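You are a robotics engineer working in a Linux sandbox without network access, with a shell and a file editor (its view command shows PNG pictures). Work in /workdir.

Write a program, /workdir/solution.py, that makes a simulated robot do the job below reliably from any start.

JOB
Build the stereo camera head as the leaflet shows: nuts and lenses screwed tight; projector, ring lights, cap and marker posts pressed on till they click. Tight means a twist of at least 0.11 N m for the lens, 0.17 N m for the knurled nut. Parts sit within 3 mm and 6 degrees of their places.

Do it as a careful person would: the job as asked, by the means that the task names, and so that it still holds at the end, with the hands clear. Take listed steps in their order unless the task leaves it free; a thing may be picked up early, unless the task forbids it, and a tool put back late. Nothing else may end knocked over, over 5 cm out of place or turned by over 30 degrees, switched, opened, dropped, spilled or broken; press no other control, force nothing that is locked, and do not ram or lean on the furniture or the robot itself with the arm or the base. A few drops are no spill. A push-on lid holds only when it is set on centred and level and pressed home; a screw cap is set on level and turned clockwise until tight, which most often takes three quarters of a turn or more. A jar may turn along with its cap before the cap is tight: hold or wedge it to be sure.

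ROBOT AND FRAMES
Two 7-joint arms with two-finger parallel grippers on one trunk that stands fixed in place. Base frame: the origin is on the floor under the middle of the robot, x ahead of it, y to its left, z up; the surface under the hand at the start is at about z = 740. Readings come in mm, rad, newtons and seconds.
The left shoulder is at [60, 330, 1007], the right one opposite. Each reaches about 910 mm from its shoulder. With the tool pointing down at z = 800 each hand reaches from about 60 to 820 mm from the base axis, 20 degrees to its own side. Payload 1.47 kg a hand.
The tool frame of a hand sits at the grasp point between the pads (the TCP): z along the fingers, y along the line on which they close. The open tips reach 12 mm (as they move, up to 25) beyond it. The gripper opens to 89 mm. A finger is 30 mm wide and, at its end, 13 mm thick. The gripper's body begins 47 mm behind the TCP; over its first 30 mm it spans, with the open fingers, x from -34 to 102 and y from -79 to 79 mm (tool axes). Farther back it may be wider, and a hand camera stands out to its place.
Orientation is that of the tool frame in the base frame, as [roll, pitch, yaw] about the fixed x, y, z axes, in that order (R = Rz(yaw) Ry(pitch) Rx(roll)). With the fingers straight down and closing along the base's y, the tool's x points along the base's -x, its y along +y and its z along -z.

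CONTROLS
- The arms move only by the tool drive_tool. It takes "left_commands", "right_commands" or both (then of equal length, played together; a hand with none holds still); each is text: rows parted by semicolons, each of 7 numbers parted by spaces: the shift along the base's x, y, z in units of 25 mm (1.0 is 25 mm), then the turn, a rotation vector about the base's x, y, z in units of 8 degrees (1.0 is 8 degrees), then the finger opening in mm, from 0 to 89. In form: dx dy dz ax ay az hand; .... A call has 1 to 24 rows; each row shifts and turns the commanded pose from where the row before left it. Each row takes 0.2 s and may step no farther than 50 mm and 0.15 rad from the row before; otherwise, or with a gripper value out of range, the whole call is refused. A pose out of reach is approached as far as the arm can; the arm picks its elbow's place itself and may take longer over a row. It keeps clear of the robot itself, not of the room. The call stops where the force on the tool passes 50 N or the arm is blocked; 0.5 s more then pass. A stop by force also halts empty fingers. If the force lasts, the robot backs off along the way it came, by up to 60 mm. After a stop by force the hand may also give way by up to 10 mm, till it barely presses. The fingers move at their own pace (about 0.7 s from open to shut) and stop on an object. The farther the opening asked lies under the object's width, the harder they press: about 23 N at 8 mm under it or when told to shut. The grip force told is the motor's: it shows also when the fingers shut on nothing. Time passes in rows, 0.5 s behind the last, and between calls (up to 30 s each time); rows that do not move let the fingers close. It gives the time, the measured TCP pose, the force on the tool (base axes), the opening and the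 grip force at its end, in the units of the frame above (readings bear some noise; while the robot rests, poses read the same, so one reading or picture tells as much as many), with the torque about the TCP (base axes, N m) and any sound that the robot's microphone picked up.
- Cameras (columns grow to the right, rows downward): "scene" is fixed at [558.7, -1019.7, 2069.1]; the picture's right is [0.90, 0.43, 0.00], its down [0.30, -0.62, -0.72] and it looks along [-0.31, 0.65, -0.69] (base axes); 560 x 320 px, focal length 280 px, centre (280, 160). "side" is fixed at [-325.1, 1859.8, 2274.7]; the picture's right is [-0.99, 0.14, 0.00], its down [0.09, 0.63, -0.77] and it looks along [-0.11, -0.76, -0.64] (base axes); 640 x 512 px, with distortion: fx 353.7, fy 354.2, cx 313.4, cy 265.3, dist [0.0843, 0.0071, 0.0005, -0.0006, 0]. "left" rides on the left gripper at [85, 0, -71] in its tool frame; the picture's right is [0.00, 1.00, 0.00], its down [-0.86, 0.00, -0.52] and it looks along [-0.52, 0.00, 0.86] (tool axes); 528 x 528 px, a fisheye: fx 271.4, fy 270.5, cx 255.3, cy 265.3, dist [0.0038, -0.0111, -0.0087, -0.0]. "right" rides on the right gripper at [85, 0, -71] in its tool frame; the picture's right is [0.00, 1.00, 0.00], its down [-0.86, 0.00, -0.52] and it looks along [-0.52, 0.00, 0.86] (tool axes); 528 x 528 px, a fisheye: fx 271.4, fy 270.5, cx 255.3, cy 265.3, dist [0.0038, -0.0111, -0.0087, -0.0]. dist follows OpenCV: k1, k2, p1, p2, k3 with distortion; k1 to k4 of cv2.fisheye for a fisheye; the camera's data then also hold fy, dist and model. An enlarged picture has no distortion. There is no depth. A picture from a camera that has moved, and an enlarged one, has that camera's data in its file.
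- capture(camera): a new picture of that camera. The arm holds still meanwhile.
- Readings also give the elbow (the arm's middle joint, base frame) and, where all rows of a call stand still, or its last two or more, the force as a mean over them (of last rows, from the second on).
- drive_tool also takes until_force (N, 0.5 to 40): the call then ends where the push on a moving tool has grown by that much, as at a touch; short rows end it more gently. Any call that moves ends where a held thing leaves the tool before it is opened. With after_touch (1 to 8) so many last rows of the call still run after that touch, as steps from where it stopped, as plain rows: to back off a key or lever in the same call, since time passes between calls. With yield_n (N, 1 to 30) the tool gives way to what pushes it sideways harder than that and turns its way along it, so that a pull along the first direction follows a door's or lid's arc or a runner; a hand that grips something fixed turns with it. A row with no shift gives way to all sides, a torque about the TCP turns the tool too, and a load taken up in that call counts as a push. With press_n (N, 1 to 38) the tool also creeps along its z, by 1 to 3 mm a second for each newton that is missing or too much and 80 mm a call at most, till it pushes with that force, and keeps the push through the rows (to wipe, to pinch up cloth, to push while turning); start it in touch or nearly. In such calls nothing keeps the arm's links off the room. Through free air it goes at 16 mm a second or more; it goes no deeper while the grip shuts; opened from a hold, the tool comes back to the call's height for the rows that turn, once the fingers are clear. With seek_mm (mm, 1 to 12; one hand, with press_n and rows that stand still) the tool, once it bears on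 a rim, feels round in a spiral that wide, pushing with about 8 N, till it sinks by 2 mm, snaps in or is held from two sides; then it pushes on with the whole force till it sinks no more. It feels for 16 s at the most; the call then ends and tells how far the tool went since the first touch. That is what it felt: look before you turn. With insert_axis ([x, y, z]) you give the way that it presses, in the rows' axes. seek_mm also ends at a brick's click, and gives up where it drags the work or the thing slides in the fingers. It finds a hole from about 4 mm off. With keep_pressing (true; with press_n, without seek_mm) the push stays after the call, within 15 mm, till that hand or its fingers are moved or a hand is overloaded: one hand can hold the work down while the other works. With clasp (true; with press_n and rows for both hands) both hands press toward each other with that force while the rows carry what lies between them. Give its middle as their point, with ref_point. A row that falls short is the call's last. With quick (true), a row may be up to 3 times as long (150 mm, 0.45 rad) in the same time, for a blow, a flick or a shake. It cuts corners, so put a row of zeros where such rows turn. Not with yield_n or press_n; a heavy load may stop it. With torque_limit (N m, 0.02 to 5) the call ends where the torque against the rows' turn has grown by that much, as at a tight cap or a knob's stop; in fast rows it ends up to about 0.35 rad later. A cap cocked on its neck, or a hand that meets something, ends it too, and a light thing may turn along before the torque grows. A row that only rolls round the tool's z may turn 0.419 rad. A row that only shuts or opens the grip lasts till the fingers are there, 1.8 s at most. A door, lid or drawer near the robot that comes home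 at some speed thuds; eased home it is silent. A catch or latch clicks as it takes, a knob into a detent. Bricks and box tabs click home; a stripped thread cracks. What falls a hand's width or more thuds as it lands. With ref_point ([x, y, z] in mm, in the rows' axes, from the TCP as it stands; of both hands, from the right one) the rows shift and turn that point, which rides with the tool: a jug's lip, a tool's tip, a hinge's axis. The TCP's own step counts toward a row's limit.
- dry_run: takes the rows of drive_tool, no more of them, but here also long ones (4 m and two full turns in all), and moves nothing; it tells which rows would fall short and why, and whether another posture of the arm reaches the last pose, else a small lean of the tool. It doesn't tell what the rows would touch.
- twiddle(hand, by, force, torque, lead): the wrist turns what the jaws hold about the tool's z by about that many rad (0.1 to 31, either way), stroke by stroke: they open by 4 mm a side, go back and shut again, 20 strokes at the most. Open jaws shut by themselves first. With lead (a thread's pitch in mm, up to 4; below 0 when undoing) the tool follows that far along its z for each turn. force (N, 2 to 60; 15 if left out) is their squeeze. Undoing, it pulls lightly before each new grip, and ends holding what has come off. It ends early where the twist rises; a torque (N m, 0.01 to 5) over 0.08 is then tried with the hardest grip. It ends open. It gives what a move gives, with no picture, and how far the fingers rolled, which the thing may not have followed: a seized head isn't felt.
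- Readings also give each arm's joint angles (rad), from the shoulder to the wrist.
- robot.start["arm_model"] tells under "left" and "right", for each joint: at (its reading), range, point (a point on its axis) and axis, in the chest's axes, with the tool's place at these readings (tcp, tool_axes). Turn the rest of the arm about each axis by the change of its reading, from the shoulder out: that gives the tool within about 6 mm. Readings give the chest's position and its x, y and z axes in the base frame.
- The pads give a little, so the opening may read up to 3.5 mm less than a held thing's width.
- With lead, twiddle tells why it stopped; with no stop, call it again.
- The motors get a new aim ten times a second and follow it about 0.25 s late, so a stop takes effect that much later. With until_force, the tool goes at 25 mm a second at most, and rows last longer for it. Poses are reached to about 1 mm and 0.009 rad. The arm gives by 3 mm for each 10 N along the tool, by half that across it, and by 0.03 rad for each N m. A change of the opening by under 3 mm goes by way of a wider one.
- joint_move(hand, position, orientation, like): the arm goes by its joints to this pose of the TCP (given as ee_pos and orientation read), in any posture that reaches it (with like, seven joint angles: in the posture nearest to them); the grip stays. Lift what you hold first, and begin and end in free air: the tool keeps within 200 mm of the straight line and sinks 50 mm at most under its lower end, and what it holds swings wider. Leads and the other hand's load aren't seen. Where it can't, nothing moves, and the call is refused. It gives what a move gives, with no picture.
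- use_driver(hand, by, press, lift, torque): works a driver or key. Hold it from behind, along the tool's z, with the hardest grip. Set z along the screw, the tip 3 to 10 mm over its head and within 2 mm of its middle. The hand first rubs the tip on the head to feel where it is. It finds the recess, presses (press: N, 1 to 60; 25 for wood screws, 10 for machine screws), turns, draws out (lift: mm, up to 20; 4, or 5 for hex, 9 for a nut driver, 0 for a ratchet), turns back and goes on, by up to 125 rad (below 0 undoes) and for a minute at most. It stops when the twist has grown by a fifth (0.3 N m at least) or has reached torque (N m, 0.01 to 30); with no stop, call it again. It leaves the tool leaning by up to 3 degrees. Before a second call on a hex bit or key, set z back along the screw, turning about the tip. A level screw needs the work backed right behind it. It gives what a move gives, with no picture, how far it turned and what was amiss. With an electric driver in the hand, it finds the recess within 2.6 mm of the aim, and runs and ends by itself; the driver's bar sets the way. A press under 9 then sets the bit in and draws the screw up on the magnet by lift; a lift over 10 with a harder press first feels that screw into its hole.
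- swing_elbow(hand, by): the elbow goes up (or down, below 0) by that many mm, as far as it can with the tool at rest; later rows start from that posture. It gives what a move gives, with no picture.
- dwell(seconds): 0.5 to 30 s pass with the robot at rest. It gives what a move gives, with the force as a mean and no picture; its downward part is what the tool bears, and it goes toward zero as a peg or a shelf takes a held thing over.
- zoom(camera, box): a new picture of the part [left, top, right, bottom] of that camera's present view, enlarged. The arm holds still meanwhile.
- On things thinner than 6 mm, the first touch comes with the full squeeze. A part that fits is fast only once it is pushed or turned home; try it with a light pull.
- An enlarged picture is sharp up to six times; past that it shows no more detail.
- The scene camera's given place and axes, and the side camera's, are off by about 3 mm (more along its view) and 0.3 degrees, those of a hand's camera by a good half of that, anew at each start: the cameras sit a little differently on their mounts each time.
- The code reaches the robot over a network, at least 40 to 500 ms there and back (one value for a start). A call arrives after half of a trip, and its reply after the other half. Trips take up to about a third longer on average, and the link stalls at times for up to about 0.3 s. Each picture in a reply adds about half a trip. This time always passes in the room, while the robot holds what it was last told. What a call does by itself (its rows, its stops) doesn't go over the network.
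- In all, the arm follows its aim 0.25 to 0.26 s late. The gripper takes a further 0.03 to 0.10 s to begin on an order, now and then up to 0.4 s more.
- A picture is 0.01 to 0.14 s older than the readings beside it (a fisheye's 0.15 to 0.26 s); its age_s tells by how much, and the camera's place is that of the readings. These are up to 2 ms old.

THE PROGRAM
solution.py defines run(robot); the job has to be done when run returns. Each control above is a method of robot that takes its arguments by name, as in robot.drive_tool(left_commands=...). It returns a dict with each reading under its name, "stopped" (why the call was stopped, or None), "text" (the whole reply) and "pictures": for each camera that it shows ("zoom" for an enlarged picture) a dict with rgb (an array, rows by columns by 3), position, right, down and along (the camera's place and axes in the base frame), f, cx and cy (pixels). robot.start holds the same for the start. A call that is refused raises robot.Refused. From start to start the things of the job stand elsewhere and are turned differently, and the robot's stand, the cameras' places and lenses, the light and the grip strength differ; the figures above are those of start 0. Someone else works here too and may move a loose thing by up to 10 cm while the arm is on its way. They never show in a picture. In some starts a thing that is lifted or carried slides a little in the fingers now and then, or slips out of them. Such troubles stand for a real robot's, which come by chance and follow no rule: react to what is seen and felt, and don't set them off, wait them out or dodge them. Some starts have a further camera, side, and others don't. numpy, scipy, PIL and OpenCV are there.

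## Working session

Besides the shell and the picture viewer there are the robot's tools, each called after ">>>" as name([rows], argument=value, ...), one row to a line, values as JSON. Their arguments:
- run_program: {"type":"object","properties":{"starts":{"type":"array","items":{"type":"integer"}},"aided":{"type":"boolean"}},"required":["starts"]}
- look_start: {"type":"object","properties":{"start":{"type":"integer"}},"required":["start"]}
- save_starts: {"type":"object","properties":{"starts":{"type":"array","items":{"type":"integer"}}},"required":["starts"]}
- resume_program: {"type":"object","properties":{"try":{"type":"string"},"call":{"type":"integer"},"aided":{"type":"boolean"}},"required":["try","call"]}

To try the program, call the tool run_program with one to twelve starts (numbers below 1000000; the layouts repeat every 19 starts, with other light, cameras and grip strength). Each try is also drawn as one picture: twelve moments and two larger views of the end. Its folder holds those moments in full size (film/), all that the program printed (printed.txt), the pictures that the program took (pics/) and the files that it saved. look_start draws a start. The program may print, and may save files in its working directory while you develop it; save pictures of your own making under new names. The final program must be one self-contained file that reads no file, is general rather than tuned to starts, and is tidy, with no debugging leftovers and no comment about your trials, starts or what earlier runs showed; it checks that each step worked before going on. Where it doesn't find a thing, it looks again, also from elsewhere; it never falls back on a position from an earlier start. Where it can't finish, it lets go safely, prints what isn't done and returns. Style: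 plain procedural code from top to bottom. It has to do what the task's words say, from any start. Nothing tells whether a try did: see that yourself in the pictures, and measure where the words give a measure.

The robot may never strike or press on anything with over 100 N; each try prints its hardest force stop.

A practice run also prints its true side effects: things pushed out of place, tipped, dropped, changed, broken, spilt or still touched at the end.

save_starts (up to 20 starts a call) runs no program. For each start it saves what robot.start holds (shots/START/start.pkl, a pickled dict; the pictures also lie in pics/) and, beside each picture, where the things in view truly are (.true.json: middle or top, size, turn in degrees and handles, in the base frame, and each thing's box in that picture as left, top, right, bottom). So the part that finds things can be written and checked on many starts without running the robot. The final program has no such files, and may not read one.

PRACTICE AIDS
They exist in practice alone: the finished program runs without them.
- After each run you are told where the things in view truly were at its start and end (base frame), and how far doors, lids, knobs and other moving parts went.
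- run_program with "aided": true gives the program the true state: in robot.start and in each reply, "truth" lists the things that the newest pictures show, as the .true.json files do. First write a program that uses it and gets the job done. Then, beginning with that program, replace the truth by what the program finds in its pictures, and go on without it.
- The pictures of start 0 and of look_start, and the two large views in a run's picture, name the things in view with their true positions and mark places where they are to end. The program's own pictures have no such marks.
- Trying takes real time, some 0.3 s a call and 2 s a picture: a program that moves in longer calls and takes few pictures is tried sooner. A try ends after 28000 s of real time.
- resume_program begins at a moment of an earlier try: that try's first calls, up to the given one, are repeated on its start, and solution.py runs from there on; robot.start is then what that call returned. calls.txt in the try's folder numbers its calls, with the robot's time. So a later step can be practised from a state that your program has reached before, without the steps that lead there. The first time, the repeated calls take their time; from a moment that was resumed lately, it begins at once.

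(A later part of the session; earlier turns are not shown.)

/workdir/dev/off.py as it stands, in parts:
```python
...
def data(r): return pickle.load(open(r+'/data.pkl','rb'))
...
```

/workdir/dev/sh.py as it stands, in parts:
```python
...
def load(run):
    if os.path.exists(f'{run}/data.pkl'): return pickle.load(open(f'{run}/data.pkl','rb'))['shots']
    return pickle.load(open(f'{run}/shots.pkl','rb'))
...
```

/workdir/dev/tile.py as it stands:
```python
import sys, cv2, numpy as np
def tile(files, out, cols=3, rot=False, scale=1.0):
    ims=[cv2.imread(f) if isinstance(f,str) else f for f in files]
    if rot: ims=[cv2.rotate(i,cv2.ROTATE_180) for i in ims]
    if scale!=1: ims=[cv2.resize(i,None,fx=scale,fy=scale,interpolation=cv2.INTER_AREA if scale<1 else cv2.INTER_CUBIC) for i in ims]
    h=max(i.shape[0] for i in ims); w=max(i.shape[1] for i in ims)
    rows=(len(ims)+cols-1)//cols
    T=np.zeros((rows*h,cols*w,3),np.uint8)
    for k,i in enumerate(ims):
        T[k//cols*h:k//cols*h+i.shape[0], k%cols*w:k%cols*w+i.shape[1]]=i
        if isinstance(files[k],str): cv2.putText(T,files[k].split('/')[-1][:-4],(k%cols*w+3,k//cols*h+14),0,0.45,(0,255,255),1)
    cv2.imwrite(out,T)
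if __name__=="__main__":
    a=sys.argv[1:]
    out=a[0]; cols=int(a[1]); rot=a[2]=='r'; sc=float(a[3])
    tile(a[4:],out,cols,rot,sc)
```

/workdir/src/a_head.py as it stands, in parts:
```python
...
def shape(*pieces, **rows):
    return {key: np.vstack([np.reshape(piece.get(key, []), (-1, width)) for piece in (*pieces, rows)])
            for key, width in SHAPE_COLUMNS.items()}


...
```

```bash
cd /workdir && cat dev/off.py && echo ------- && cat dev/t1.py && echo ------- && cat dev/base.py && echo ------ && cat dev/collect.py
```

```text
import sys,pickle,time,glob; sys.path.insert(0,'/workdir/dev')
exec(open('/workdir/src/a_head.py').read())
from tile import tile
NAME={"stereo head body":"body","face plate":"plate","dot projector":"projector","diffuser cap":"cap","knurled nut":"nut"}
def nm(t): return NAME.get(t['name'],t['name'])
def reset():
    for h in SIDE: state.hands[h]=Record(camera_error=np.eye(4))
    state.table=740.
def tool(s): return pose(s['pose'][0],Rotation.from_euler('xyz',s['pose'][1]).as_matrix())
def mk(s): return make_view(s['hand'],s['pic'],[(shape(boxes=hand_boxes(s['gap'])[:6]),tool(s))])
def data(r): return pickle.load(open(r+'/data.pkl','rb'))
def truths(D):
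    T={}
    for t in D['start']['truth']+[t for s in D['shots'][:8] for t in s['truth']]:
        if nm(t) in KINDS: T[(nm(t),tuple(t['centre']))]=t
    return list(T.values())
def tpose(t):
    n=nm(t); return pose((t['centre'][0],t['centre'][1],748 if n=='marker post' else 740),turn('z',t['yaw']+90))
def draw(view,items,k=1):
    im=cv2.resize(np.clip(view.image[:,:,::-1],0,255).astype(np.uint8),None,fx=k,fy=k)
    for form,place in items:
        p,a,m,c=edge_misfits(view,form,place,0.7)
        for u,w in zip(project(view,p),c): cv2.circle(im,tuple(np.round(((u+.5)*k-.5)*16).astype(int)),20,(0,255,0) if w>.5 else (0,0,255),-1,cv2.LINE_AA,4)
    return im
RUNS=[f'/workdir/runs/019_start{n}' for n in (4,6,7,8,9,10,11,12,15)]
-------
exec(open('/workdir/dev/off.py').read())
for r in RUNS[:3]:
    reset(); D=data(r); V=[mk(s) for s in D['shots'][:8]]; T=truths(D)
    for n in KINDS:
        t0=time.time()
        C=candidates(n,V,WORK_AREA,pose((0,0,8 if n=='marker post' else 0)),5)
        out=[]
        for p,sc in C:
            d=min((apart(p,tpose(t)),i) for i,t in enumerate(T) if nm(t)==n)
            out.append(f"{sc:.2f}"+(f"*({d[0]:.1f},{(heading(p)-heading(tpose(T[d[1]]))+180)%360-180:.0f})" if d[0]<8 else ""))
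        print(r[-3:],n,out,round(time.time()-t0,1))
-------
import numpy as np, cv2, pickle
from scipy.spatial.transform import Rotation as Rot

class S: pass
G = S()
G.shots = []

def note(r):
    G.last = r
    return r

def init(robot):
    G.robot = robot; G.last = robot.start
    G.fish = {h: robot.start["pictures"][h] for h in ("left", "right") if h in robot.start.get("pictures", {})}
    for h in ("left", "right"):
        if h not in G.fish:
            G.fish[h] = robot.capture(camera=h)["pictures"][h]
    G.mount = {}
    for h in ("left", "right"):
        p, R = pose(h); c = G.fish[h]
        G.mount[h] = (R.inv().apply(c["position"] - p), R.inv().apply([c["right"], c["down"], c["along"]]))

def pose(hand):
    return np.array(G.last[hand + "_ee_pos"], float), Rot.from_euler("xyz", G.last[hand + "_orientation"])

def down(yaw_deg, pitch_deg=0.0):
    """fingers down; yaw 0 = start attitude; pitch>0 leans the fingers away from the camera side"""
    return Rot.from_euler("z", yaw_deg, degrees=True) * Rot.from_euler("y", -pitch_deg, degrees=True) * Rot.from_euler("xyz", [np.pi, 0, np.pi])

def rows_to(hand, p, R, grip, step=40.0, turn=0.13):
    p0, R0 = pose(hand)
    d = np.array(p, float) - p0
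    w = (R * R0.inv()).as_rotvec()
    n = max(1, int(np.ceil(max(np.linalg.norm(d) / step, np.linalg.norm(w) / turn))))
    row = " ".join("%.4f" % v for v in list(d / n / 25) + list(np.degrees(w) / n / 8)) + " %.1f" % grip
    return [row] * n

def go(hand, p, R, grip=89, step=40.0, **kw):
    rows = rows_to(hand, p, R, grip, step)
    for i in range(0, len(rows), 24):
        note(G.robot.drive_tool(**{hand + "_commands": ";".join(rows[i:i + 24])}, **kw))
        if G.last["stopped"]: break
    q, Q = pose(hand)
    print("go", hand, np.round(p, 1), "err", np.round(q - p, 1), np.round(np.degrees((Q * R.inv()).as_rotvec()), 2), G.last["stopped"], "J", G.last[hand + "_joint angles"], "F", G.last[hand+"_contact_force"], "gap", G.last[hand+"_finger_gap"], G.last[hand+"_finger_force"], "t", G.last["clock"])
    return G.last

def fish_px(hand, pts):
    p, R = pose(hand); c = G.fish[hand]; t, A = G.mount[hand]
    q = (R.inv().apply(np.atleast_2d(pts) - p) - t) @ A.T
    r = np.hypot(q[:, 0], q[:, 1]) + 1e-9
    th = np.arctan2(r, q[:, 2]); k = c["dist"]
    d = th * (1 + k[0] * th**2 + k[1] * th**4 + k[2] * th**6 + k[3] * th**8)
    return np.c_[c["f"] * d * q[:, 0] / r + c["cx"], c["fy"] * d * q[:, 1] / r + c["cy"]]

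def zoom(cam, box, tag=""):
    r = G.robot.zoom(camera=cam, box=[int(b) for b in box])
    pic = r["pictures"]["zoom"]
    G.shots.append(dict(pic=pic, hand=cam, tag=tag, pose=(G.last.get(cam + "_ee_pos"), G.last.get(cam + "_orientation")), gap=G.last.get(cam+"_finger_gap")))
    return pic

def zoom_at(hand, P, rad, tag=""):
    P = np.array(P, float)
    uv = fish_px(hand, P + rad * np.r_[np.eye(3), -np.eye(3)])
    c = fish_px(hand, P)[0]; h = max(np.abs(uv - c).max(), 20)
    box = np.clip([c[0] - h, c[1] - h, c[0] + h, c[1] + h], 0, 527)
    return zoom(hand, box, tag)

def cap(cam, tag=""):
    r = G.robot.capture(camera=cam)
    pic = r["pictures"][cam]
    G.shots.append(dict(pic=pic, hand=cam, tag=tag, pose=(G.last.get(cam + "_ee_pos"), G.last.get(cam + "_orientation")), gap=G.last.get(cam+"_finger_gap")))
    return pic

def dwell(s=0.5):
    return note(G.robot.dwell(seconds=s))

def save():
    pickle.dump(G.shots, open("shots.pkl", "wb"))

def view(hand, P, yaw, dist, pitch=0.0, tilt=31.1):
    """put the camera at dist from P, with P on a ray that is tilt degrees from the tool's z"""
    R = down(yaw, pitch)
    ray = np.array([-np.sin(np.radians(tilt)), 0, np.cos(np.radians(tilt))])
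    p = np.array(P, float) - R.apply(np.array([85, 0, -71.0]) + dist * ray)
    go(hand, p, R); a = pose(hand); dwell(0.5); b = pose(hand)
    print("   settle", np.round(b[0] - a[0], 2), np.round(np.degrees((b[1] * a[1].inv()).as_rotvec()), 2))

G.cmd = {}
def ext(gap): return 25.2 - 56.3 + np.sqrt(56.3**2 - ((gap - 17) / 2)**2)
def sync(h): G.cmd[h] = pose(h)
def brief(h, tag):
    r = G.last; p, R = pose(h)
    extra = {k: str(v)[:110] for k, v in r.items() if not k.startswith(("stopped in", "left_", "right_", "chest", "text", "pictures", "clock", "truth", "left joints", "right joints")) and v is not None}
    print(f"{r['clock']:.0f} {tag} {h[0]} {p} F{r[h+'_contact_force']} T{r[h+'_torque']} gap {r[h+'_finger_gap']}/{r[h+'_finger_force']} J7 {r[h+'_joint angles'][6]}", extra or "")
def mv(h, p=None, yaw=None, grip=None, step=40.0, R=None, tag="mv", hold=0, **kw):
    if h not in G.cmd: sync(h)
    p0, R0 = G.cmd[h]
    p = p0 if p is None else np.array(p, float)
    if R is None: R = R0 if yaw is None else down(yaw)
    if grip is None: grip = G.grip[h]
    G.grip[h] = grip
    d = p - p0; w = (R * R0.inv()).as_rotvec()
    n = max(1, int(np.ceil(max(np.linalg.norm(d) / step, np.linalg.norm(w) / 0.13))))
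    rows = [" ".join("%.4f" % v for v in list(d / n / 25) + list(np.degrees(w) / n / 8)) + " %.1f" % grip] * n + ["0 0 0 0 0 0 %.1f" % grip] * hold
    for i in range(0, len(rows), 24):
        note(G.robot.drive_tool(**{h + "_commands": ";".join(rows[i:i + 24])}, **kw))
        if G.last["stopped"]: break
    G.cmd[h] = (p, R)
    if G.last["stopped"] or "press_n" in kw:
        q = pose(h)[0]
        if "seek_mm" in kw: G.cmd[h] = (q, R)
        elif "press_n" in kw: G.cmd[h] = (np.r_[p[:2], q[2]], R)
        else: G.cmd[h] = (p0 + d * np.dot(q - p0, d) / max(np.dot(d, d), 1e-9), R)
    if tag or G.last["stopped"] or "heard" in G.last: brief(h, tag)
    if "out of reach" in G.last["text"]: print("REACH", G.last["text"][-200:]); raise SystemError
    return G.last
G.grip = {"left": 89, "right": 89}
def up(h, z, **kw): return mv(h, np.r_[G.cmd[h][0][:2], z], **kw)
def held(h, tag="held", r=40, dz=10):
    p, R = pose(h); return zoom_at(h, p + R.apply([0, 0, dz]), r, tag)
def truth(name, near=None):
    c = [t for t in G.truth if t["name"] == name]
    if near is not None: c.sort(key=lambda t: np.hypot(*(np.array(t["centre"][:2]) - near[:2])))
    return c[0]
def pick(h, name, near, yaw, width, tip, high=880):
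    mv(h, [near[0], near[1], high], yaw, min(89, width + 20))
    G.truth = G.robot.capture(camera=h)["truth"]
    t = truth(name, np.array(near, float)); print(t)
    mv(h, [t["centre"][0], t["centre"][1], 740 + tip + ext(width) + 15], tag="")
    up(h, 740 + tip + ext(width), step=8, until_force=10)
    mv(h, grip=0, tag="shut", hold=3)
    up(h, high, tag="lift")
def park(h):
    up(h, 900, tag="")
    mv(h, [400, 330 if h == "left" else -330, 950], 60 if h == "left" else -60, tag="park")

def rel(h, d, **kw):
    return mv(h, G.cmd[h][0] + d, **kw)
def settle(h, T, tol=0.4, tries=8):
    for i in range(tries):
        e = np.array(T) - pose(h)[0]
        if np.abs(e[:2]).max() < tol and abs(e[2]) < 1.2: break
        rel(h, e * (1 if i == 0 else 0.8), tag="")
    print("   settled", i, np.round(e, 1))
def pick2(h, name, near, yaw, width, tip, high=860, exact=None):
    sync_p(h)
    mv(h, [near[0], near[1], high], yaw, min(89, width + 20), tag="")
    G.truth = G.robot.capture(camera=h)["truth"]
    t = truth(name, np.array(near, float)); c = np.array(t["centre"][:2])
    if exact is not None and np.hypot(*(c - exact)) < 1.5: c = np.array(exact)
    z = 740 + tip + ext(width)
    mv(h, [c[0], c[1], z + 12], tag="")
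    up(h, z + 2, step=8, until_force=10, tag=""); settle(h, [c[0], c[1], z], 0.6)
    mv(h, grip=0, tag="shut", hold=3)
    p, R = pose(h); off = R.inv().apply(np.r_[c, 740] - p); off[1] = 0
    print("   ", name, c, "offset", np.round(off, 1))
    up(h, high, tag="lift")
    return off
def sync_p(h):
    if h not in G.cmd: sync(h)
    G.cmd[h] = (pose(h)[0], G.cmd[h][1])
def insert(h, off, xy, rim, seat, yaw, high=860, force=4):
    R = down(yaw); T = np.r_[xy, 740 + rim] - R.apply(off)
    sync_p(h); mv(h, [T[0], T[1], high], yaw, tag=""); mv(h, T + [0, 0, 8], tag="")
    for k in range(10):
        settle(h, T + [0, 0, 2.0])
        rel(h, [0, 0, -6], step=1.5, until_force=force, tag="")
        e = pose(h)[0] - T; print("   try", k, np.round(e, 1), bool(G.last["stopped"]), G.last[h + "_contact_force"])
        if e[2] < -2: break
        sync_p(h)
    rel(h, [0, 0, seat - rim - e[2] - 2], step=3, until_force=8, tag="down")
    print("   depth", np.round(pose(h)[0] - T, 1), "want", seat - rim)
    return T
def release(h, gap, high=860):
    mv(h, grip=gap, hold=2, tag="open"); sync_p(h); up(h, high, tag="")

def seek(h, off, xy, rim, yaw, high=860, force=10, mm=4, bias=(0, 0, 0), tol=0.8):
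    R = down(yaw); T = np.r_[xy, 740 + rim] - R.apply(off)
    sync_p(h); mv(h, [T[0], T[1], high], yaw, tag=""); mv(h, T + [0, 0, 6], tag="")
    settle(h, T + [0, 0, 3.0] + bias, tol, 4)
    mv(h, press_n=force, seek_mm=mm, hold=2, tag="seek"); print("   rel", np.round(pose(h)[0] - T, 1))
    return T
def things(*names):
    print([(t['name'], t['centre'], t['yaw'], t['tilt']) for t in G.robot.capture(camera="scene")["truth"] if t['name'] in names])
def init2(robot):
    init(robot)
    for h in ("left", "right"):
        sync(h); G.grip[h] = min(89, G.last[h + "_finger_gap"])
def tw(h, **kw):
    note(G.robot.twiddle(hand=h, **kw)); brief(h, "twiddle " + str(kw)); print("      ", G.last["text"][:0], {k: v for k, v in G.last.items() if k in ("stopped",)})
    sync(h); G.grip[h] = min(89, G.last[h + "_finger_gap"])
def where(name, near=None):
    G.truth = G.robot.capture(camera="scene")["truth"]
    t = truth(name, None if near is None else np.array(near, float)); print("   truth", t['name'], t['centre'], t['yaw'], t['tilt']); return t
def roll(h, ang, grip=None, dz=0.0, **kw):
    if grip is None: grip = G.grip[h]
    G.grip[h] = grip
    n = int(np.ceil(abs(ang) / 0.41))
    p0, R0 = pose(h)
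    row = "0 0 %.4f 0 0 %.4f %.1f" % (dz / n / 25, -np.degrees(ang) / n / 8, grip)
    note(G.robot.drive_tool(**{h + "_commands": ";".join([row] * n)}, **kw))
    brief(h, "roll %.2f" % ang)
    sync(h)
def j7(h): return G.last[h + "_joint angles"][6]
def spin(h, to, grip=None, dz=0.0, **kw):
    """clockwise lowers joint 7"""
    roll(h, j7(h) - to, grip, dz, **kw)
def body_xy(u, v):
    T = G.robot.capture(camera="scene")["truth"]
    b = [t for t in T if t["name"] == "stereo head body"][0]
    a = np.radians(b["yaw"] + 90); print("   body", b["centre"], b["yaw"])
    return np.array(b["centre"][:2]) + [u * np.cos(a) - v * np.sin(a), u * np.sin(a) + v * np.cos(a)]
def screw(h, name, width, pitch, torque, n=8):
    p = pose(h)[0]
    spin(h, -2.85, dz=-pitch * (j7(h) + 2.85) / 6.28, torque_limit=torque); where(name, p)
    for k in range(n):
        mv(h, grip=width + 9, tag="")
        spin(h, 2.85)
        mv(h, grip=0, tag="shut")
        spin(h, -2.85, dz=-pitch * 0.9, torque_limit=torque)
        st = G.last["stopped"]
        where(name, p)
        if st: break
    body_xy(0, 0)
G.known = {}
def where(name, near=None, cam="scene"):
    T = G.robot.capture(camera=cam)["truth"]
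    G.truth = T
    for t in T:
        if t["name"] in ("stereo head body", "face plate"): G.known[t["name"]] = t
    try: t = truth(name, None if near is None else np.array(near, float))
    except IndexError: print("   not seen", name); return G.known.get(name)
    print("   truth", t['name'], t['centre'], t['yaw'], t['tilt']); return t
def body_xy(u, v, cam="scene"):
    b = where("stereo head body", None, cam)
    a = np.radians(b["yaw"] + 90)
    return np.array(b["centre"][:2]) + [u * np.cos(a) - v * np.sin(a), u * np.sin(a) + v * np.cos(a)]
def put(h, off, uv, rim, yaw, high, depth, force=3):
    R = down(yaw); sync_p(h); xy = body_xy(*uv)
    mv(h, [xy[0], xy[1], high], yaw, tag=""); xy = body_xy(*uv, cam=h)
    T = np.r_[xy, 740 + rim] - R.apply(off)
    mv(h, T + [0, 0, 6], tag=""); settle(h, T + [0, 0, 3.0], 0.5, 5)
    rel(h, [0, 0, -3 - depth], step=2, until_force=force); print("   rel", np.round(pose(h)[0] - T, 1))
    return T
def screw(h, name, width, pitch, torque, n=8):
    p = pose(h)[0]
    spin(h, -2.85, dz=-pitch * (j7(h) + 2.85) / 6.28, torque_limit=torque); where(name, p)
    for k in range(n):
        back = (3.0 - j7(h)) * 1.06
        m = int(np.ceil(back / 0.41))
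        rows = ["0 0 0 0 0 0 %.1f" % (width + 9)] + ["0 0 0 0 0 %.4f %.1f" % (np.degrees(back) / m / 8, width + 9)] * m + ["0 0 0 0 0 0 0"]
        note(G.robot.drive_tool(**{h + "_commands": ";".join(rows)})); G.grip[h] = 0; brief(h, "regrip")
        roll(h, (j7(h) + 3.0) * 1.06, dz=-pitch, torque_limit=torque)
        st = G.last["stopped"]
        where(name, p)
        if st: break
    body_xy(0, 0)
------
import numpy as np, cv2, pickle
from scipy.spatial.transform import Rotation as Rot

class S: pass
G = S()
G.shots = []

def note(r):
    G.last = r
    return r

def init(robot):
    G.robot = robot; G.last = robot.start
    G.fish = {h: robot.start["pictures"][h] for h in ("left", "right") if h in robot.start.get("pictures", {})}
    for h in ("left", "right"):
        if h not in G.fish:
            G.fish[h] = robot.capture(camera=h)["pictures"][h]
    G.mount = {}
< truncated lines 315-374 >
...))

def view(hand, P, yaw, dist, pitch=0.0, tilt=31.1):
    """put the camera at dist from P, with P on a ray that is tilt degrees from the tool's z"""
    R = down(yaw, pitch)
    ray = np.array([-np.sin(np.radians(tilt)), 0, np.cos(np.radians(tilt))])
    p = np.array(P, float) - R.apply(np.array([85, 0, -71.0]) + dist * ray)
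    go(hand, p, R); a = pose(hand); dwell(0.5); b = pose(hand)
    print("   settle", np.round(b[0] - a[0], 2), np.round(np.degrees((b[1] * a[1].inv()).as_rotvec()), 2))

G.cmd = {}
def ext(gap): return 25.2 - 56.3 + np.sqrt(56.3**2 - ((gap - 17) / 2)**2)
def sync(h): G.cmd[h] = pose(h)
def brief(h, tag):
    r = G.last; p, R = pose(h)
    extra = {k: str(v)[:110] for k, v in r.items() if not k.startswith(("stopped in", "left_", "right_", "chest", "text", "pictures", "clock", "truth", "left joints", "right joints")) and v is not None}
    print(f"{r['clock']:.0f} {tag} {h[0]} {p} F{r[h+'_contact_force']} T{r[h+'_torque']} gap {r[h+'_finger_gap']}/{r[h+'_finger_force']} J7 {r[h+'_joint angles'][6]}", extra or "")
def mv(h, p=None, yaw=None, grip=None, step=40.0, R=None, tag="mv", hold=0, **kw):
    if h not in G.cmd: sync(h)
    p0, R0 = G.cmd[h]
    p = p0 if p is None else np.array(p, float)
    if R is None: R = R0 if yaw is None else down(yaw)
    if grip is None: grip = G.grip[h]
    G.grip[h] = grip
    d = p - p0; w = (R * R0.inv()).as_rotvec()
    n = max(1, int(np.ceil(max(np.linalg.norm(d) / step, np.linalg.norm(w) / 0.13))))
    rows = [" ".join("%.4f" % v for v in list(d / n / 25) + list(np.degrees(w) / n / 8)) + " %.1f" % grip] * n + ["0 0 0 0 0 0 %.1f" % grip] * hold
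    for i in range(0, len(rows), 24):
        note(G.robot.drive_tool(**{h + "_commands": ";".join(rows[i:i + 24])}, **kw))
        if G.last["stopped"]: break
    G.cmd[h] = (p, R)
    if G.last["stopped"] or "press_n" in kw:
        q = pose(h)[0]
        if "seek_mm" in kw: G.cmd[h] = (q, R)
        elif "press_n" in kw: G.cmd[h] = (np.r_[p[:2], q[2]], R)
        else: G.cmd[h] = (p0 + d * np.dot(q - p0, d) / max(np.dot(d, d), 1e-9), R)
    if tag or (G.last["stopped"] and "as much as was" not in G.last["stopped"]) or "heard" in G.last: brief(h, tag)
    if "out of reach" in G.last["text"]: print("REACH", G.last["text"][-200:]); raise SystemError
    return G.last
G.grip = {"left": 89, "right": 89}
def up(h, z, **kw): return mv(h, np.r_[G.cmd[h][0][:2], z], **kw)
def held(h, tag="held", r=40, dz=10):
    p, R = pose(h); return zoom_at(h, p + R.apply([0, 0, dz]), r, tag)
def truth(name, near=None):
    c = [t for t in G.truth if t["name"] == name]
    if near is not None: c.sort(key=lambda t: np.hypot(*(np.array(t["centre"][:2]) - near[:2])))
    return c[0]
def pick(h, name, near, yaw, width, tip, high=880):
    mv(h, [near[0], near[1], high], yaw, min(89, width + 20))
    G.truth = G.robot.capture(camera=h)["truth"]
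    t = truth(name, np.array(near, float)); print(t)
    mv(h, [t["centre"][0], t["centre"][1], 740 + tip + ext(width) + 15], tag="")
    up(h, 740 + tip + ext(width), step=8, until_force=10)
    mv(h, grip=0, tag="shut", hold=3)
    up(h, high, tag="lift")
def park(h):
    up(h, 900, tag="")
    mv(h, [400, 330 if h == "left" else -330, 950], 60 if h == "left" else -60, tag="park")

def rel(h, d, **kw):
    return mv(h, G.cmd[h][0] + d, **kw)
def settle(h, T, tol=0.4, tries=8):
    for i in range(tries):
        e = np.array(T) - pose(h)[0]
        if np.abs(e[:2]).max() < tol and abs(e[2]) < 1.2: break
        rel(h, e * (1 if i == 0 else 0.8), tag="")
    print("   settled", i, np.round(e, 1))
def pick2(h, name, near, yaw, width, tip, high=860, exact=None):
    sync_p(h)
    mv(h, [near[0], near[1], high], yaw, min(89, width + 20), tag="")
    G.truth = G.robot.capture(camera=h)["truth"]
    t = truth(name, np.array(near, float)); c = np.array(t["centre"][:2])
    if exact is not None and np.hypot(*(c - exact)) < 1.5: c = np.array(exact)
    z = 740 + tip + ext(width)
    mv(h, [c[0], c[1], z + 12], tag="")
    up(h, z + 2, step=8, until_force=10, tag=""); settle(h, [c[0], c[1], z], 0.6)
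    mv(h, grip=0, tag="shut", hold=3)
    p, R = pose(h); off = R.inv().apply(np.r_[c, 740] - p); off[1] = 0
    print("   ", name, c, "offset", np.round(off, 1))
    up(h, high, tag="lift")
    return off
def sync_p(h):
    if h not in G.cmd: sync(h)
    G.cmd[h] = (pose(h)[0], G.cmd[h][1])
def insert(h, off, xy, rim, seat, yaw, high=860, force=4):
    R = down(yaw); T = np.r_[xy, 740 + rim] - R.apply(off)
    sync_p(h); mv(h, [T[0], T[1], high], yaw, tag=""); mv(h, T + [0, 0, 8], tag="")
    for k in range(10):
        settle(h, T + [0, 0, 2.0])
        rel(h, [0, 0, -6], step=1.5, until_force=force, tag="")
        e = pose(h)[0] - T; print("   try", k, np.round(e, 1), bool(G.last["stopped"]), G.last[h + "_contact_force"])
        if e[2] < -2: break
        sync_p(h)
    rel(h, [0, 0, seat - rim - e[2] - 2], step=3, until_force=8, tag="down")
    print("   depth", np.round(pose(h)[0] - T, 1), "want", seat - rim)
    return T
def release(h, gap, high=860):
    mv(h, grip=gap, hold=2, tag="open"); sync_p(h); up(h, high, tag="")

def seek(h, off, xy, rim, yaw, high=860, force=10, mm=4, bias=(0, 0, 0), tol=0.8):
    R = down(yaw); T = np.r_[xy, 740 + rim] - R.apply(off)
    sync_p(h); mv(h, [T[0], T[1], high], yaw, tag=""); mv(h, T + [0, 0, 6], tag="")
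    settle(h, T + [0, 0, 3.0] + bias, tol, 4)
    mv(h, press_n=force, seek_mm=mm, hold=2, tag="seek"); print("   rel", np.round(pose(h)[0] - T, 1))
    return T
def things(*names):
    print([(t['name'], t['centre'], t['yaw'], t['tilt']) for t in G.robot.capture(camera="scene")["truth"] if t['name'] in names])
def init2(robot):
    init(robot)
    for h in ("left", "right"):
        sync(h); G.grip[h] = min(89, G.last[h + "_finger_gap"])
def tw(h, **kw):
    note(G.robot.twiddle(hand=h, **kw)); brief(h, "twiddle " + str(kw)); print("      ", G.last["text"][:0], {k: v for k, v in G.last.items() if k in ("stopped",)})
    sync(h); G.grip[h] = min(89, G.last[h + "_finger_gap"])
def where(name, near=None):
    G.truth = G.robot.capture(camera="scene")["truth"]
    t = truth(name, None if near is None else np.array(near, float)); print("   truth", t['name'], t['centre'], t['yaw'], t['tilt']); return t
def roll(h, ang, grip=None, dz=0.0, **kw):
    if grip is None: grip = G.grip[h]
    G.grip[h] = grip
    n = int(np.ceil(abs(ang) / 0.41))
    p0, R0 = pose(h)
    row = "0 0 %.4f 0 0 %.4f %.1f" % (dz / n / 25, -np.degrees(ang) / n / 8, grip)
    note(G.robot.drive_tool(**{h + "_commands": ";".join([row] * n)}, **kw))
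    brief(h, "roll %.2f" % ang)
    sync(h)
def j7(h): return G.last[h + "_joint angles"][6]
def spin(h, to, grip=None, dz=0.0, **kw):
    """clockwise lowers joint 7"""
    roll(h, j7(h) - to, grip, dz, **kw)
def body_xy(u, v):
    T = G.robot.capture(camera="scene")["truth"]
    b = [t for t in T if t["name"] == "stereo head body"][0]
    a = np.radians(b["yaw"] + 90); print("   body", b["centre"], b["yaw"])
    return np.array(b["centre"][:2]) + [u * np.cos(a) - v * np.sin(a), u * np.sin(a) + v * np.cos(a)]
def screw(h, name, width, pitch, torque, n=8):
    p = pose(h)[0]
    spin(h, -2.85, dz=-pitch * (j7(h) + 2.85) / 6.28, torque_limit=torque); where(name, p)
    for k in range(n):
        mv(h, grip=width + 9, tag="")
        spin(h, 2.85)
        mv(h, grip=0, tag="shut")
        spin(h, -2.85, dz=-pitch * 0.9, torque_limit=torque)
        st = G.last["stopped"]
        where(name, p)
        if st: break
    body_xy(0, 0)
G.known = {}
def where(name, near=None, cam="scene"):
    T = G.robot.capture(camera=cam)["truth"]
    G.truth = T
    for t in T:
        if t["name"] in ("stereo head body", "face plate"): G.known[t["name"]] = t
    try: t = truth(name, None if near is None else np.array(near, float))
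    except IndexError: print("   not seen", name); return G.known.get(name)
    print("   truth", t['name'], t['centre'], t['yaw'], t['tilt']); return t
def body_xy(u, v, cam="scene"):
    b = where("stereo head body", None, cam)
    a = np.radians(b["yaw"] + 90)
    return np.array(b["centre"][:2]) + [u * np.cos(a) - v * np.sin(a), u * np.sin(a) + v * np.cos(a)]
def put(h, off, uv, rim, yaw, high, depth, force=3):
    R = down(yaw); sync_p(h); xy = body_xy(*uv)
    mv(h, [xy[0], xy[1], high], yaw, tag=""); xy = body_xy(*uv, cam=h)
    T = np.r_[xy, 740 + rim] - R.apply(off)
    mv(h, T + [0, 0, 6], tag=""); settle(h, T + [0, 0, 3.0], 0.5, 5)
    rel(h, [0, 0, -3 - depth], step=2, until_force=force); print("   rel", np.round(pose(h)[0] - T, 1))
    return T
def screw(h, name, width, pitch, torque, n=8):
    p = pose(h)[0]
    spin(h, -2.85, dz=-pitch * (j7(h) + 2.85) / 6.28, torque_limit=torque); where(name, p)
    for k in range(n):
        back = (3.0 - j7(h)) * 1.06
        m = int(np.ceil(back / 0.41))
        rows = ["0 0 0 0 0 0 %.1f" % (width + 9)] + ["0 0 0 0 0 %.4f %.1f" % (np.degrees(back) / m / 8, width + 9)] * m + ["0 0 0 0 0 0 0"]
        note(G.robot.drive_tool(**{h + "_commands": ";".join(rows)})); G.grip[h] = 0; brief(h, "regrip")
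        roll(h, (j7(h) + 3.0) * 1.06, dz=-pitch, torque_limit=torque)
        st = G.last["stopped"]
        where(name, p)
        if st: break
    body_xy(0, 0)
SIDE={"left":1,"right":-1}
def reach(h,p,m=25):
    return np.hypot(p[0]-60,p[1]-330*SIDE[h]) < 76+np.sqrt(645**2-(p[2]-760)**2)-m
def snap(h,P,rad,tag):
    zoom_at(h,P,rad,tag); G.shots[-1]["truth"]=G.zt
def zoom(cam, box, tag=""):
    r = G.robot.zoom(camera=cam, box=[int(b) for b in box])
    pic = r["pictures"]["zoom"]; G.zt=r.get("truth")
    G.shots.append(dict(pic=pic, hand=cam, tag=tag, truth=G.zt, box=box, pose=(G.last.get(cam + "_ee_pos"), G.last.get(cam + "_orientation")), gap=G.last.get(cam+"_finger_gap")))
    return pic
def tr(name,near):
    c=[t for t in G.zt if t["name"]==name]
    if not c: return None
    return min(c,key=lambda t:np.hypot(*(np.array(t["centre"][:2])-near[:2])))
SPEC={"camera module":(36,15),"dot projector":(36,15),"knurled nut":(25,6),"lens":(32,16),"ring light":(54,2),"diffuser cap":(29,2),"face plate":(58,1),"marker post":(19,66)}
def run(robot):
  try:
    init2(robot); ALL=robot.start["truth"]
    for x in (315,575):
        for h in SIDE: mv(h,[x,205*SIDE[h],1120],10*SIDE[h],tag="")
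        for h in SIDE:
            for box in ([75,110,278,300],[232,110,435,300]): zoom(h,box,"survey")
    seen={}
    for s in G.shots:
        for t in s["truth"]: seen[(t["name"],tuple(t["centre"]))]=t
    for t in ALL: seen[(t["name"],tuple(t["centre"]))]=t
    ALL=list(seen.values())
    B=np.array([t for t in ALL if t["name"]=="stereo head body"][0]["centre"],float); B[2]=762
    for h in SIDE: mv(h,[400,330*SIDE[h],1000],70*SIDE[h],tag="")
    for h in SIDE:
        s=SIDE[h]
        for yaw,dist,tilt,pitch in ((45,230,25,0),(135,300,5,0),(225,210,5,0),(100,200,20,-22)):
            R=down(yaw*s,pitch); ray=np.array([-np.sin(np.radians(tilt)),0,np.cos(np.radians(tilt))])
            P=B+[0,s*40,0]
            for k in range(20):
                p=P-R.apply(np.array([85,0,-71.])+dist*ray)
                if reach(h,p): break
                P=P+[-8,s*8,0]
            mv(h,p,R=R,tag="",hold=1); zoom_at(h,B+[0,s*10,0],135,"calib")
        mv(h,[400,330*s,1000],70*s,tag="")
    rng=np.random.default_rng(int(abs(robot.start["left_ee_pos"][0]*10)))
    parts=[t for t in ALL if t["name"] in SPEC]; rng.shuffle(parts)
    done=set(); todo=[]
    for t in parts:
        c=np.array(t["centre"],float); h="left" if c[1]>0 else "right"
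        if t["name"] in done or not reach(h,[c[0],c[1],860],10): continue
        if t["name"]!="marker post" and np.hypot(c[0]-B[0]+135,max(abs(c[1]-B[1])-60,0))<130: continue
        done.add(t["name"]); todo.append((h,t["name"]=="marker post",t))
    todo.sort(key=lambda a:a[:2]); prev=None
    for h,_,t in todo:
        s=SIDE[h]; name=t["name"]; w,tip=SPEC[name]; c=np.array(t["centre"],float)
        if prev and prev!=h: up(prev,950,tag=""); mv(prev,[400,330*SIDE[prev],1000],70*SIDE[prev],tag="")
        prev=h
        yaw=90*s
        if name=="camera module": yaw+=(t["yaw"]+45)%90-45
        if name in("dot projector",): 
            d=(t["yaw"]-90+45)%180-45; yaw=90*s+(d if s>0 or d<45 else d-180)
        if name=="face plate": yaw+=(t["yaw"]%180)-90
        sync_p(h); up(h,max(880,G.cmd[h][0][2]),tag=""); mv(h,[c[0],c[1],880 if name!="marker post" else 900],yaw,min(89,w+22),tag="")
        up(h,828 if name!="marker post" else 870,step=15,hold=1,tag="")
        zoom_at(h,c,120 if name=="face plate" else 45,"close "+name); t2=tr(name,c)
        if t2 is None or np.hypot(*(np.array(t2["centre"])-c)[:2])>2: print("MOVED",name,c,t2 and t2["centre"]); continue
        z=740+tip+ext(w)
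        sync_p(h); mv(h,[c[0],c[1],z],step=10,until_force=8,tag="")
        if G.last["stopped"]: print("BLOCKED",name,pose(h)[0]-[c[0],c[1],z]); zoom_at(h,c,100,"blocked "+name); print(tr(name,c)); up(h,880,tag=""); continue
        mv(h,grip=0,hold=1,tag=""); r=(110,10) if name=="face plate" else (55,45) if name=="marker post" else (36,22)
        def look(tag):
            held(h,tag+" "+name,*r); p,R=pose(h); t3=tr(name,p)
            if tag=="gripped": G.ref=t3 and R.inv().apply(t3["centre"]-p)
            elif t3 is None or G.ref is None or t3["tilt"]>1 or np.abs(R.inv().apply(t3["centre"]-p)-G.ref).max()>1.6: print("  ",name,tag,G.ref,"gap",G.last[h+"_finger_gap"],G.last[h+"_finger_force"],t3 and (np.round(R.inv().apply(t3["centre"]-p),1),t3["tilt"],t3["centre"]),round(G.last["clock"]))
            return t3
        look("gripped")
        rel(h,[0,0,62],tag="")
        if name=="marker post":
            T=np.r_[B[0]-50,B[1]+(100 if s>0 else -110),z+10.5]
            sync_p(h); mv(h,T+[0,0,25],tag=""); look("carried")
            sync_p(h); mv(h,T+[0,0,3],tag=""); settle(h,T+[0,0,2],0.5,3)
            rel(h,[0,0,-14],step=2,until_force=4); print(np.round(pose(h)[0]-T,1))
            if pose(h)[0][2]>T[2]-3: mv(h,press_n=6,seek_mm=3,hold=2,tag="seek")
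            rel(h,[0,0,-14],step=1,until_force=15); print(np.round(pose(h)[0]-T,1)); look("pressed")
            release(h,40,920); continue
        d=np.array([0,s*60.,0])+(np.array([-60,0,0]) if name!="face plate" else 0)
        if name!="face plate" and c[0]<480: d[0]=0
        for k in range(2):
            rel(h,d,tag=""); rel(h,-d,tag="")
            if G.last[h+"_finger_gap"]<5: break
        mv(h,hold=10,tag="")
        look("carried")
        if G.last[h+"_finger_gap"]<5:
            up(h,900,grip=89,tag=""); dwell(2); zoom(h,[100,90,410,330],"dropped "+name); print("DROPPED",tr(name,c),pose(h)[0]); continue
        if G.last[h+"_finger_gap"]>5:
            rel(h,[0,0,-45],tag=""); rel(h,[0,0,-20],step=4,until_force=5,tag="")
        mv(h,grip=min(89,w+16),hold=1,tag=""); sync_p(h); up(h,880,tag="")
  finally:
    pickle.dump(dict(shots=G.shots,fish=G.fish,start={k:v for k,v in robot.start.items() if k!="pictures"}),open("data.pkl","wb"))
```

```bash
cd /workdir && cat dev/sh.py dev/tile.py && python3 - <<'E'
import pickle
D=pickle.load(open('runs/019_start7/data.pkl','rb'))
print([ (i,s['tag'],s['hand'][0],s['pic']['rgb'].shape[:2]) for i,s in enumerate(D['shots'])])
print(D['start'].keys())
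for t in D['start']['truth']: print(t)
print({k:v for k,v in D['shots'][8]['pic'].items() if k!='rgb'})
print({k:v for k,v in D['fish']['left'].items() if k!='rgb'})
E
python3 dev/sh.py 019_start7 4 0.6 'range(8,24)'
```

```text
import pickle, sys, cv2, numpy as np, os
sys.path.insert(0,'/workdir/dev')
from tile import tile
def load(run):
    if os.path.exists(f'{run}/data.pkl'): return pickle.load(open(f'{run}/data.pkl','rb'))['shots']
    return pickle.load(open(f'{run}/shots.pkl','rb'))
def bgr(s): return np.ascontiguousarray(s['pic']['rgb'][:,:,::-1])
def show(shots, idx, out, cols=3, scale=1.0, rot=False):
    ims=[]
    for i in idx:
        im=bgr(shots[i]).copy()
        if rot: im=cv2.rotate(im,cv2.ROTATE_180)
        im=cv2.copyMakeBorder(im,0,528-im.shape[0],0,528-im.shape[1],cv2.BORDER_CONSTANT)
        cv2.putText(im,f"{i} {shots[i]['tag']}",(3,24),0,0.8,(0,255,255),2); ims.append(im)
    tile(ims,out,cols,False,scale)
if __name__=="__main__":
    a=sys.argv[1:]; s=load('/workdir/runs/'+a[0])
    show(s,eval(a[3]) if len(a)>3 else range(len(s)),'/workdir/v/a.png',int(a[1]),float(a[2]),True)
import sys, cv2, numpy as np
def tile(files, out, cols=3, rot=False, scale=1.0):
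    ims=[cv2.imread(f) if isinstance(f,str) else f for f in files]
    if rot: ims=[cv2.rotate(i,cv2.ROTATE_180) for i in ims]
    if scale!=1: ims=[cv2.resize(i,None,fx=scale,fy=scale,interpolation=cv2.INTER_AREA if scale<1 else cv2.INTER_CUBIC) for i in ims]
    h=max(i.shape[0] for i in ims); w=max(i.shape[1] for i in ims)
    rows=(len(ims)+cols-1)//cols
    T=np.zeros((rows*h,cols*w,3),np.uint8)
    for k,i in enumerate(ims):
        T[k//cols*h:k//cols*h+i.shape[0], k%cols*w:k%cols*w+i.shape[1]]=i
        if isinstance(files[k],str): cv2.putText(T,files[k].split('/')[-1][:-4],(k%cols*w+3,k//cols*h+14),0,0.45,(0,255,255),1)
    cv2.imwrite(out,T)
if __name__=="__main__":
    a=sys.argv[1:]
    out=a[0]; cols=int(a[1]); rot=a[2]=='r'; sc=float(a[3])
    tile(a[4:],out,cols,rot,sc)
[(0, 'survey', 'l', (528, 528)), (1, 'survey', 'l', (528, 528)), (2, 'survey', 'r', (528, 528)), (3, 'survey', 'r', (528, 528)), (4, 'survey', 'l', (528, 528)), (5, 'survey', 'l', (528, 528)), (6, 'survey', 'r', (528, 528)), (7, 'survey', 'r', (528, 528)), (8, 'calib', 'l', (528, 528)), (9, 'calib', 'l', (528, 528)), (10, 'calib', 'l', (528, 528)), (11, 'calib', 'l', (528, 528)), (12, 'calib', 'r', (528, 528)), (13, 'calib', 'r', (528, 528)), (14, 'calib', 'r', (528, 528)), (15, 'calib', 'r', (528, 528)), (16, 'close camera module', 'l', (528, 528)), (17, 'gripped camera module', 'l', (528, 528)), (18, 'carried camera module', 'l', (528, 528)), (19, 'close knurled nut', 'l', (528, 528)), (20, 'gripped knurled nut', 'l', (528, 528)), (21, 'carried knurled nut', 'l', (528, 528)), (22, 'close ring light', 'l', (528, 528)), (23, 'gripped ring light', 'l', (528, 528)), (24, 'carried ring light', 'l', (528, 528)), (25, 'close lens', 'l', (528, 528)), (26, 'gripped lens', 'l', (528, 528)), (27, 'carried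 lens', 'l', (528, 528)), (28, 'close marker post', 'l', (528, 528)), (29, 'gripped marker post', 'l', (528, 528)), (30, 'carried marker post', 'l', (528, 528)), (31, 'pressed marker post', 'l', (528, 528)), (32, 'close diffuser cap', 'r', (528, 528)), (33, 'close face plate', 'r', (528, 528)), (34, 'gripped face plate', 'r', (528, 528)), (35, 'carried face plate', 'r', (528, 528))]
dict_keys(['stopped', 'text', 'clock', 'left_ee_pos', 'left_orientation', 'left_contact_force', 'left_torque', 'left_finger_gap', 'left_finger_force', 'left_joint angles', 'left_elbow', 'right_ee_pos', 'right_orientation', 'right_contact_force', 'right_torque', 'right_finger_gap', 'right_finger_force', 'right_joint angles', 'right_elbow', 'chest position', 'chest axes', 'truth', 'arm_model'])
{'name': 'face plate', 'centre': [662.0, -9.0, 744.0], 'size': [270.0, 58.0, 8.0], 'yaw': 69.0, 'tilt': 0, 'foot_top_z': [740.0, 748.0]}
{'name': 'camera module', 'centre': [453.0, 308.0, 761.0], 'size': [36.0, 36.0, 42.0], 'yaw': 152.0, 'tilt': 0, 'foot_top_z': [740.0, 782.0]}
{'name': 'camera module', 'centre': [383.0, -56.0, 761.0], 'size': [36.0, 36.0, 42.0], 'yaw': 110.0, 'tilt': 0, 'foot_top_z': [740.0, 782.0]}
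{'name': 'dot projector', 'centre': [387.0, 261.0, 765.0], 'size': [26.0, 36.0, 50.0], 'yaw': -161.0, 'tilt': 0, 'foot_top_z': [740.0, 790.0]}
{'name': 'diffuser cap', 'centre': [597.0, -195.0, 746.0], 'size': [29.0, 29.0, 13.0], 'yaw': 148.0, 'tilt': 0, 'foot_top_z': [740.0, 753.0]}
{'name': 'lens', 'centre': [372.0, 431.0, 759.0], 'size': [32.0, 32.0, 39.0], 'yaw': -176.0, 'tilt': 0, 'foot_top_z': [740.0, 779.0]}
{'name': 'ring light', 'centre': [683.0, 261.0, 747.0], 'size': [54.0, 54.0, 14.0], 'yaw': 116.0, 'tilt': 0, 'foot_top_z': [740.0, 754.0]}
{'name': 'knurled nut', 'centre': [526.0, 363.0, 748.0], 'size': [25.0, 24.0, 17.0], 'yaw': 58.0, 'tilt': 0, 'foot_top_z': [740.0, 757.0]}
{'name': 'lens', 'centre': [394.0, -251.0, 759.0], 'size': [32.0, 32.0, 39.0], 'yaw': -98.0, 'tilt': 0, 'foot_top_z': [740.0, 779.0]}
{'name': 'ring light', 'centre': [392.0, -145.0, 747.0], 'size': [54.0, 54.0, 14.0], 'yaw': 111.0, 'tilt': 0, 'foot_top_z': [740.0, 754.0]}
{'name': 'knurled nut', 'centre': [401.0, 104.0, 748.0], 'size': [25.0, 24.0, 17.0], 'yaw': -63.0, 'tilt': 0, 'foot_top_z': [740.0, 757.0]}
{'name': 'marker post', 'centre': [360.0, 150.0, 789.0], 'size': [19.0, 19.0, 81.0], 'yaw': 90.0, 'tilt': 0, 'foot_top_z': [748.0, 829.0]}
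{'name': 'marker post', 'centre': [360.0, 90.0, 789.0], 'size': [19.0, 19.0, 81.0], 'yaw': 90.0, 'tilt': 0, 'foot_top_z': [748.0, 829.0]}
{'name': 'marker post', 'centre': [360.0, 30.0, 789.0], 'size': [19.0, 19.0, 81.0], 'yaw': 90.0, 'tilt': 0, 'foot_top_z': [748.0, 829.0]}
{'name': 'stereo head body', 'centre': [495.0, 90.0, 767.0], 'size': [270.0, 122.0, 54.0], 'yaw': -90.0, 'tilt': 0, 'foot_top_z': [740.0, 793.0]}
{'name': 'yellow plug', 'centre': [522.0, -408.0, 746.0], 'size': [12.0, 12.0, 52.0], 'yaw': 0.0, 'tilt': 90, 'foot_top_z': [739.0, 753.0]}
{'position': array([426.9,  61.1, 969.5]), 'right': array([-7.076e-01,  7.067e-01, -1.000e-04]), 'down': array([0.606 , 0.6068, 0.5142]), 'along': array([ 0.3634,  0.3638, -0.8577]), 'f': 435.8, 'cx': 328.4, 'cy': 388.9, 'age_s': 0.182}
{'position': array([ 466.1,  346.4, 1070.5]), 'right': array([-0.0023,  1.    , -0.0017]), 'down': array([0.856 , 0.0028, 0.5169]), 'along': array([ 5.169e-01, -2.000e-04, -8.560e-01]), 'f': 271.4, 'cx': 255.3, 'cy': 265.3, 'fy': 270.5, 'dist': array([ 0.0038, -0.0111, -0.0087, -0.    ]), 'model': 'fisheye', 'age_s': 0.192}
```

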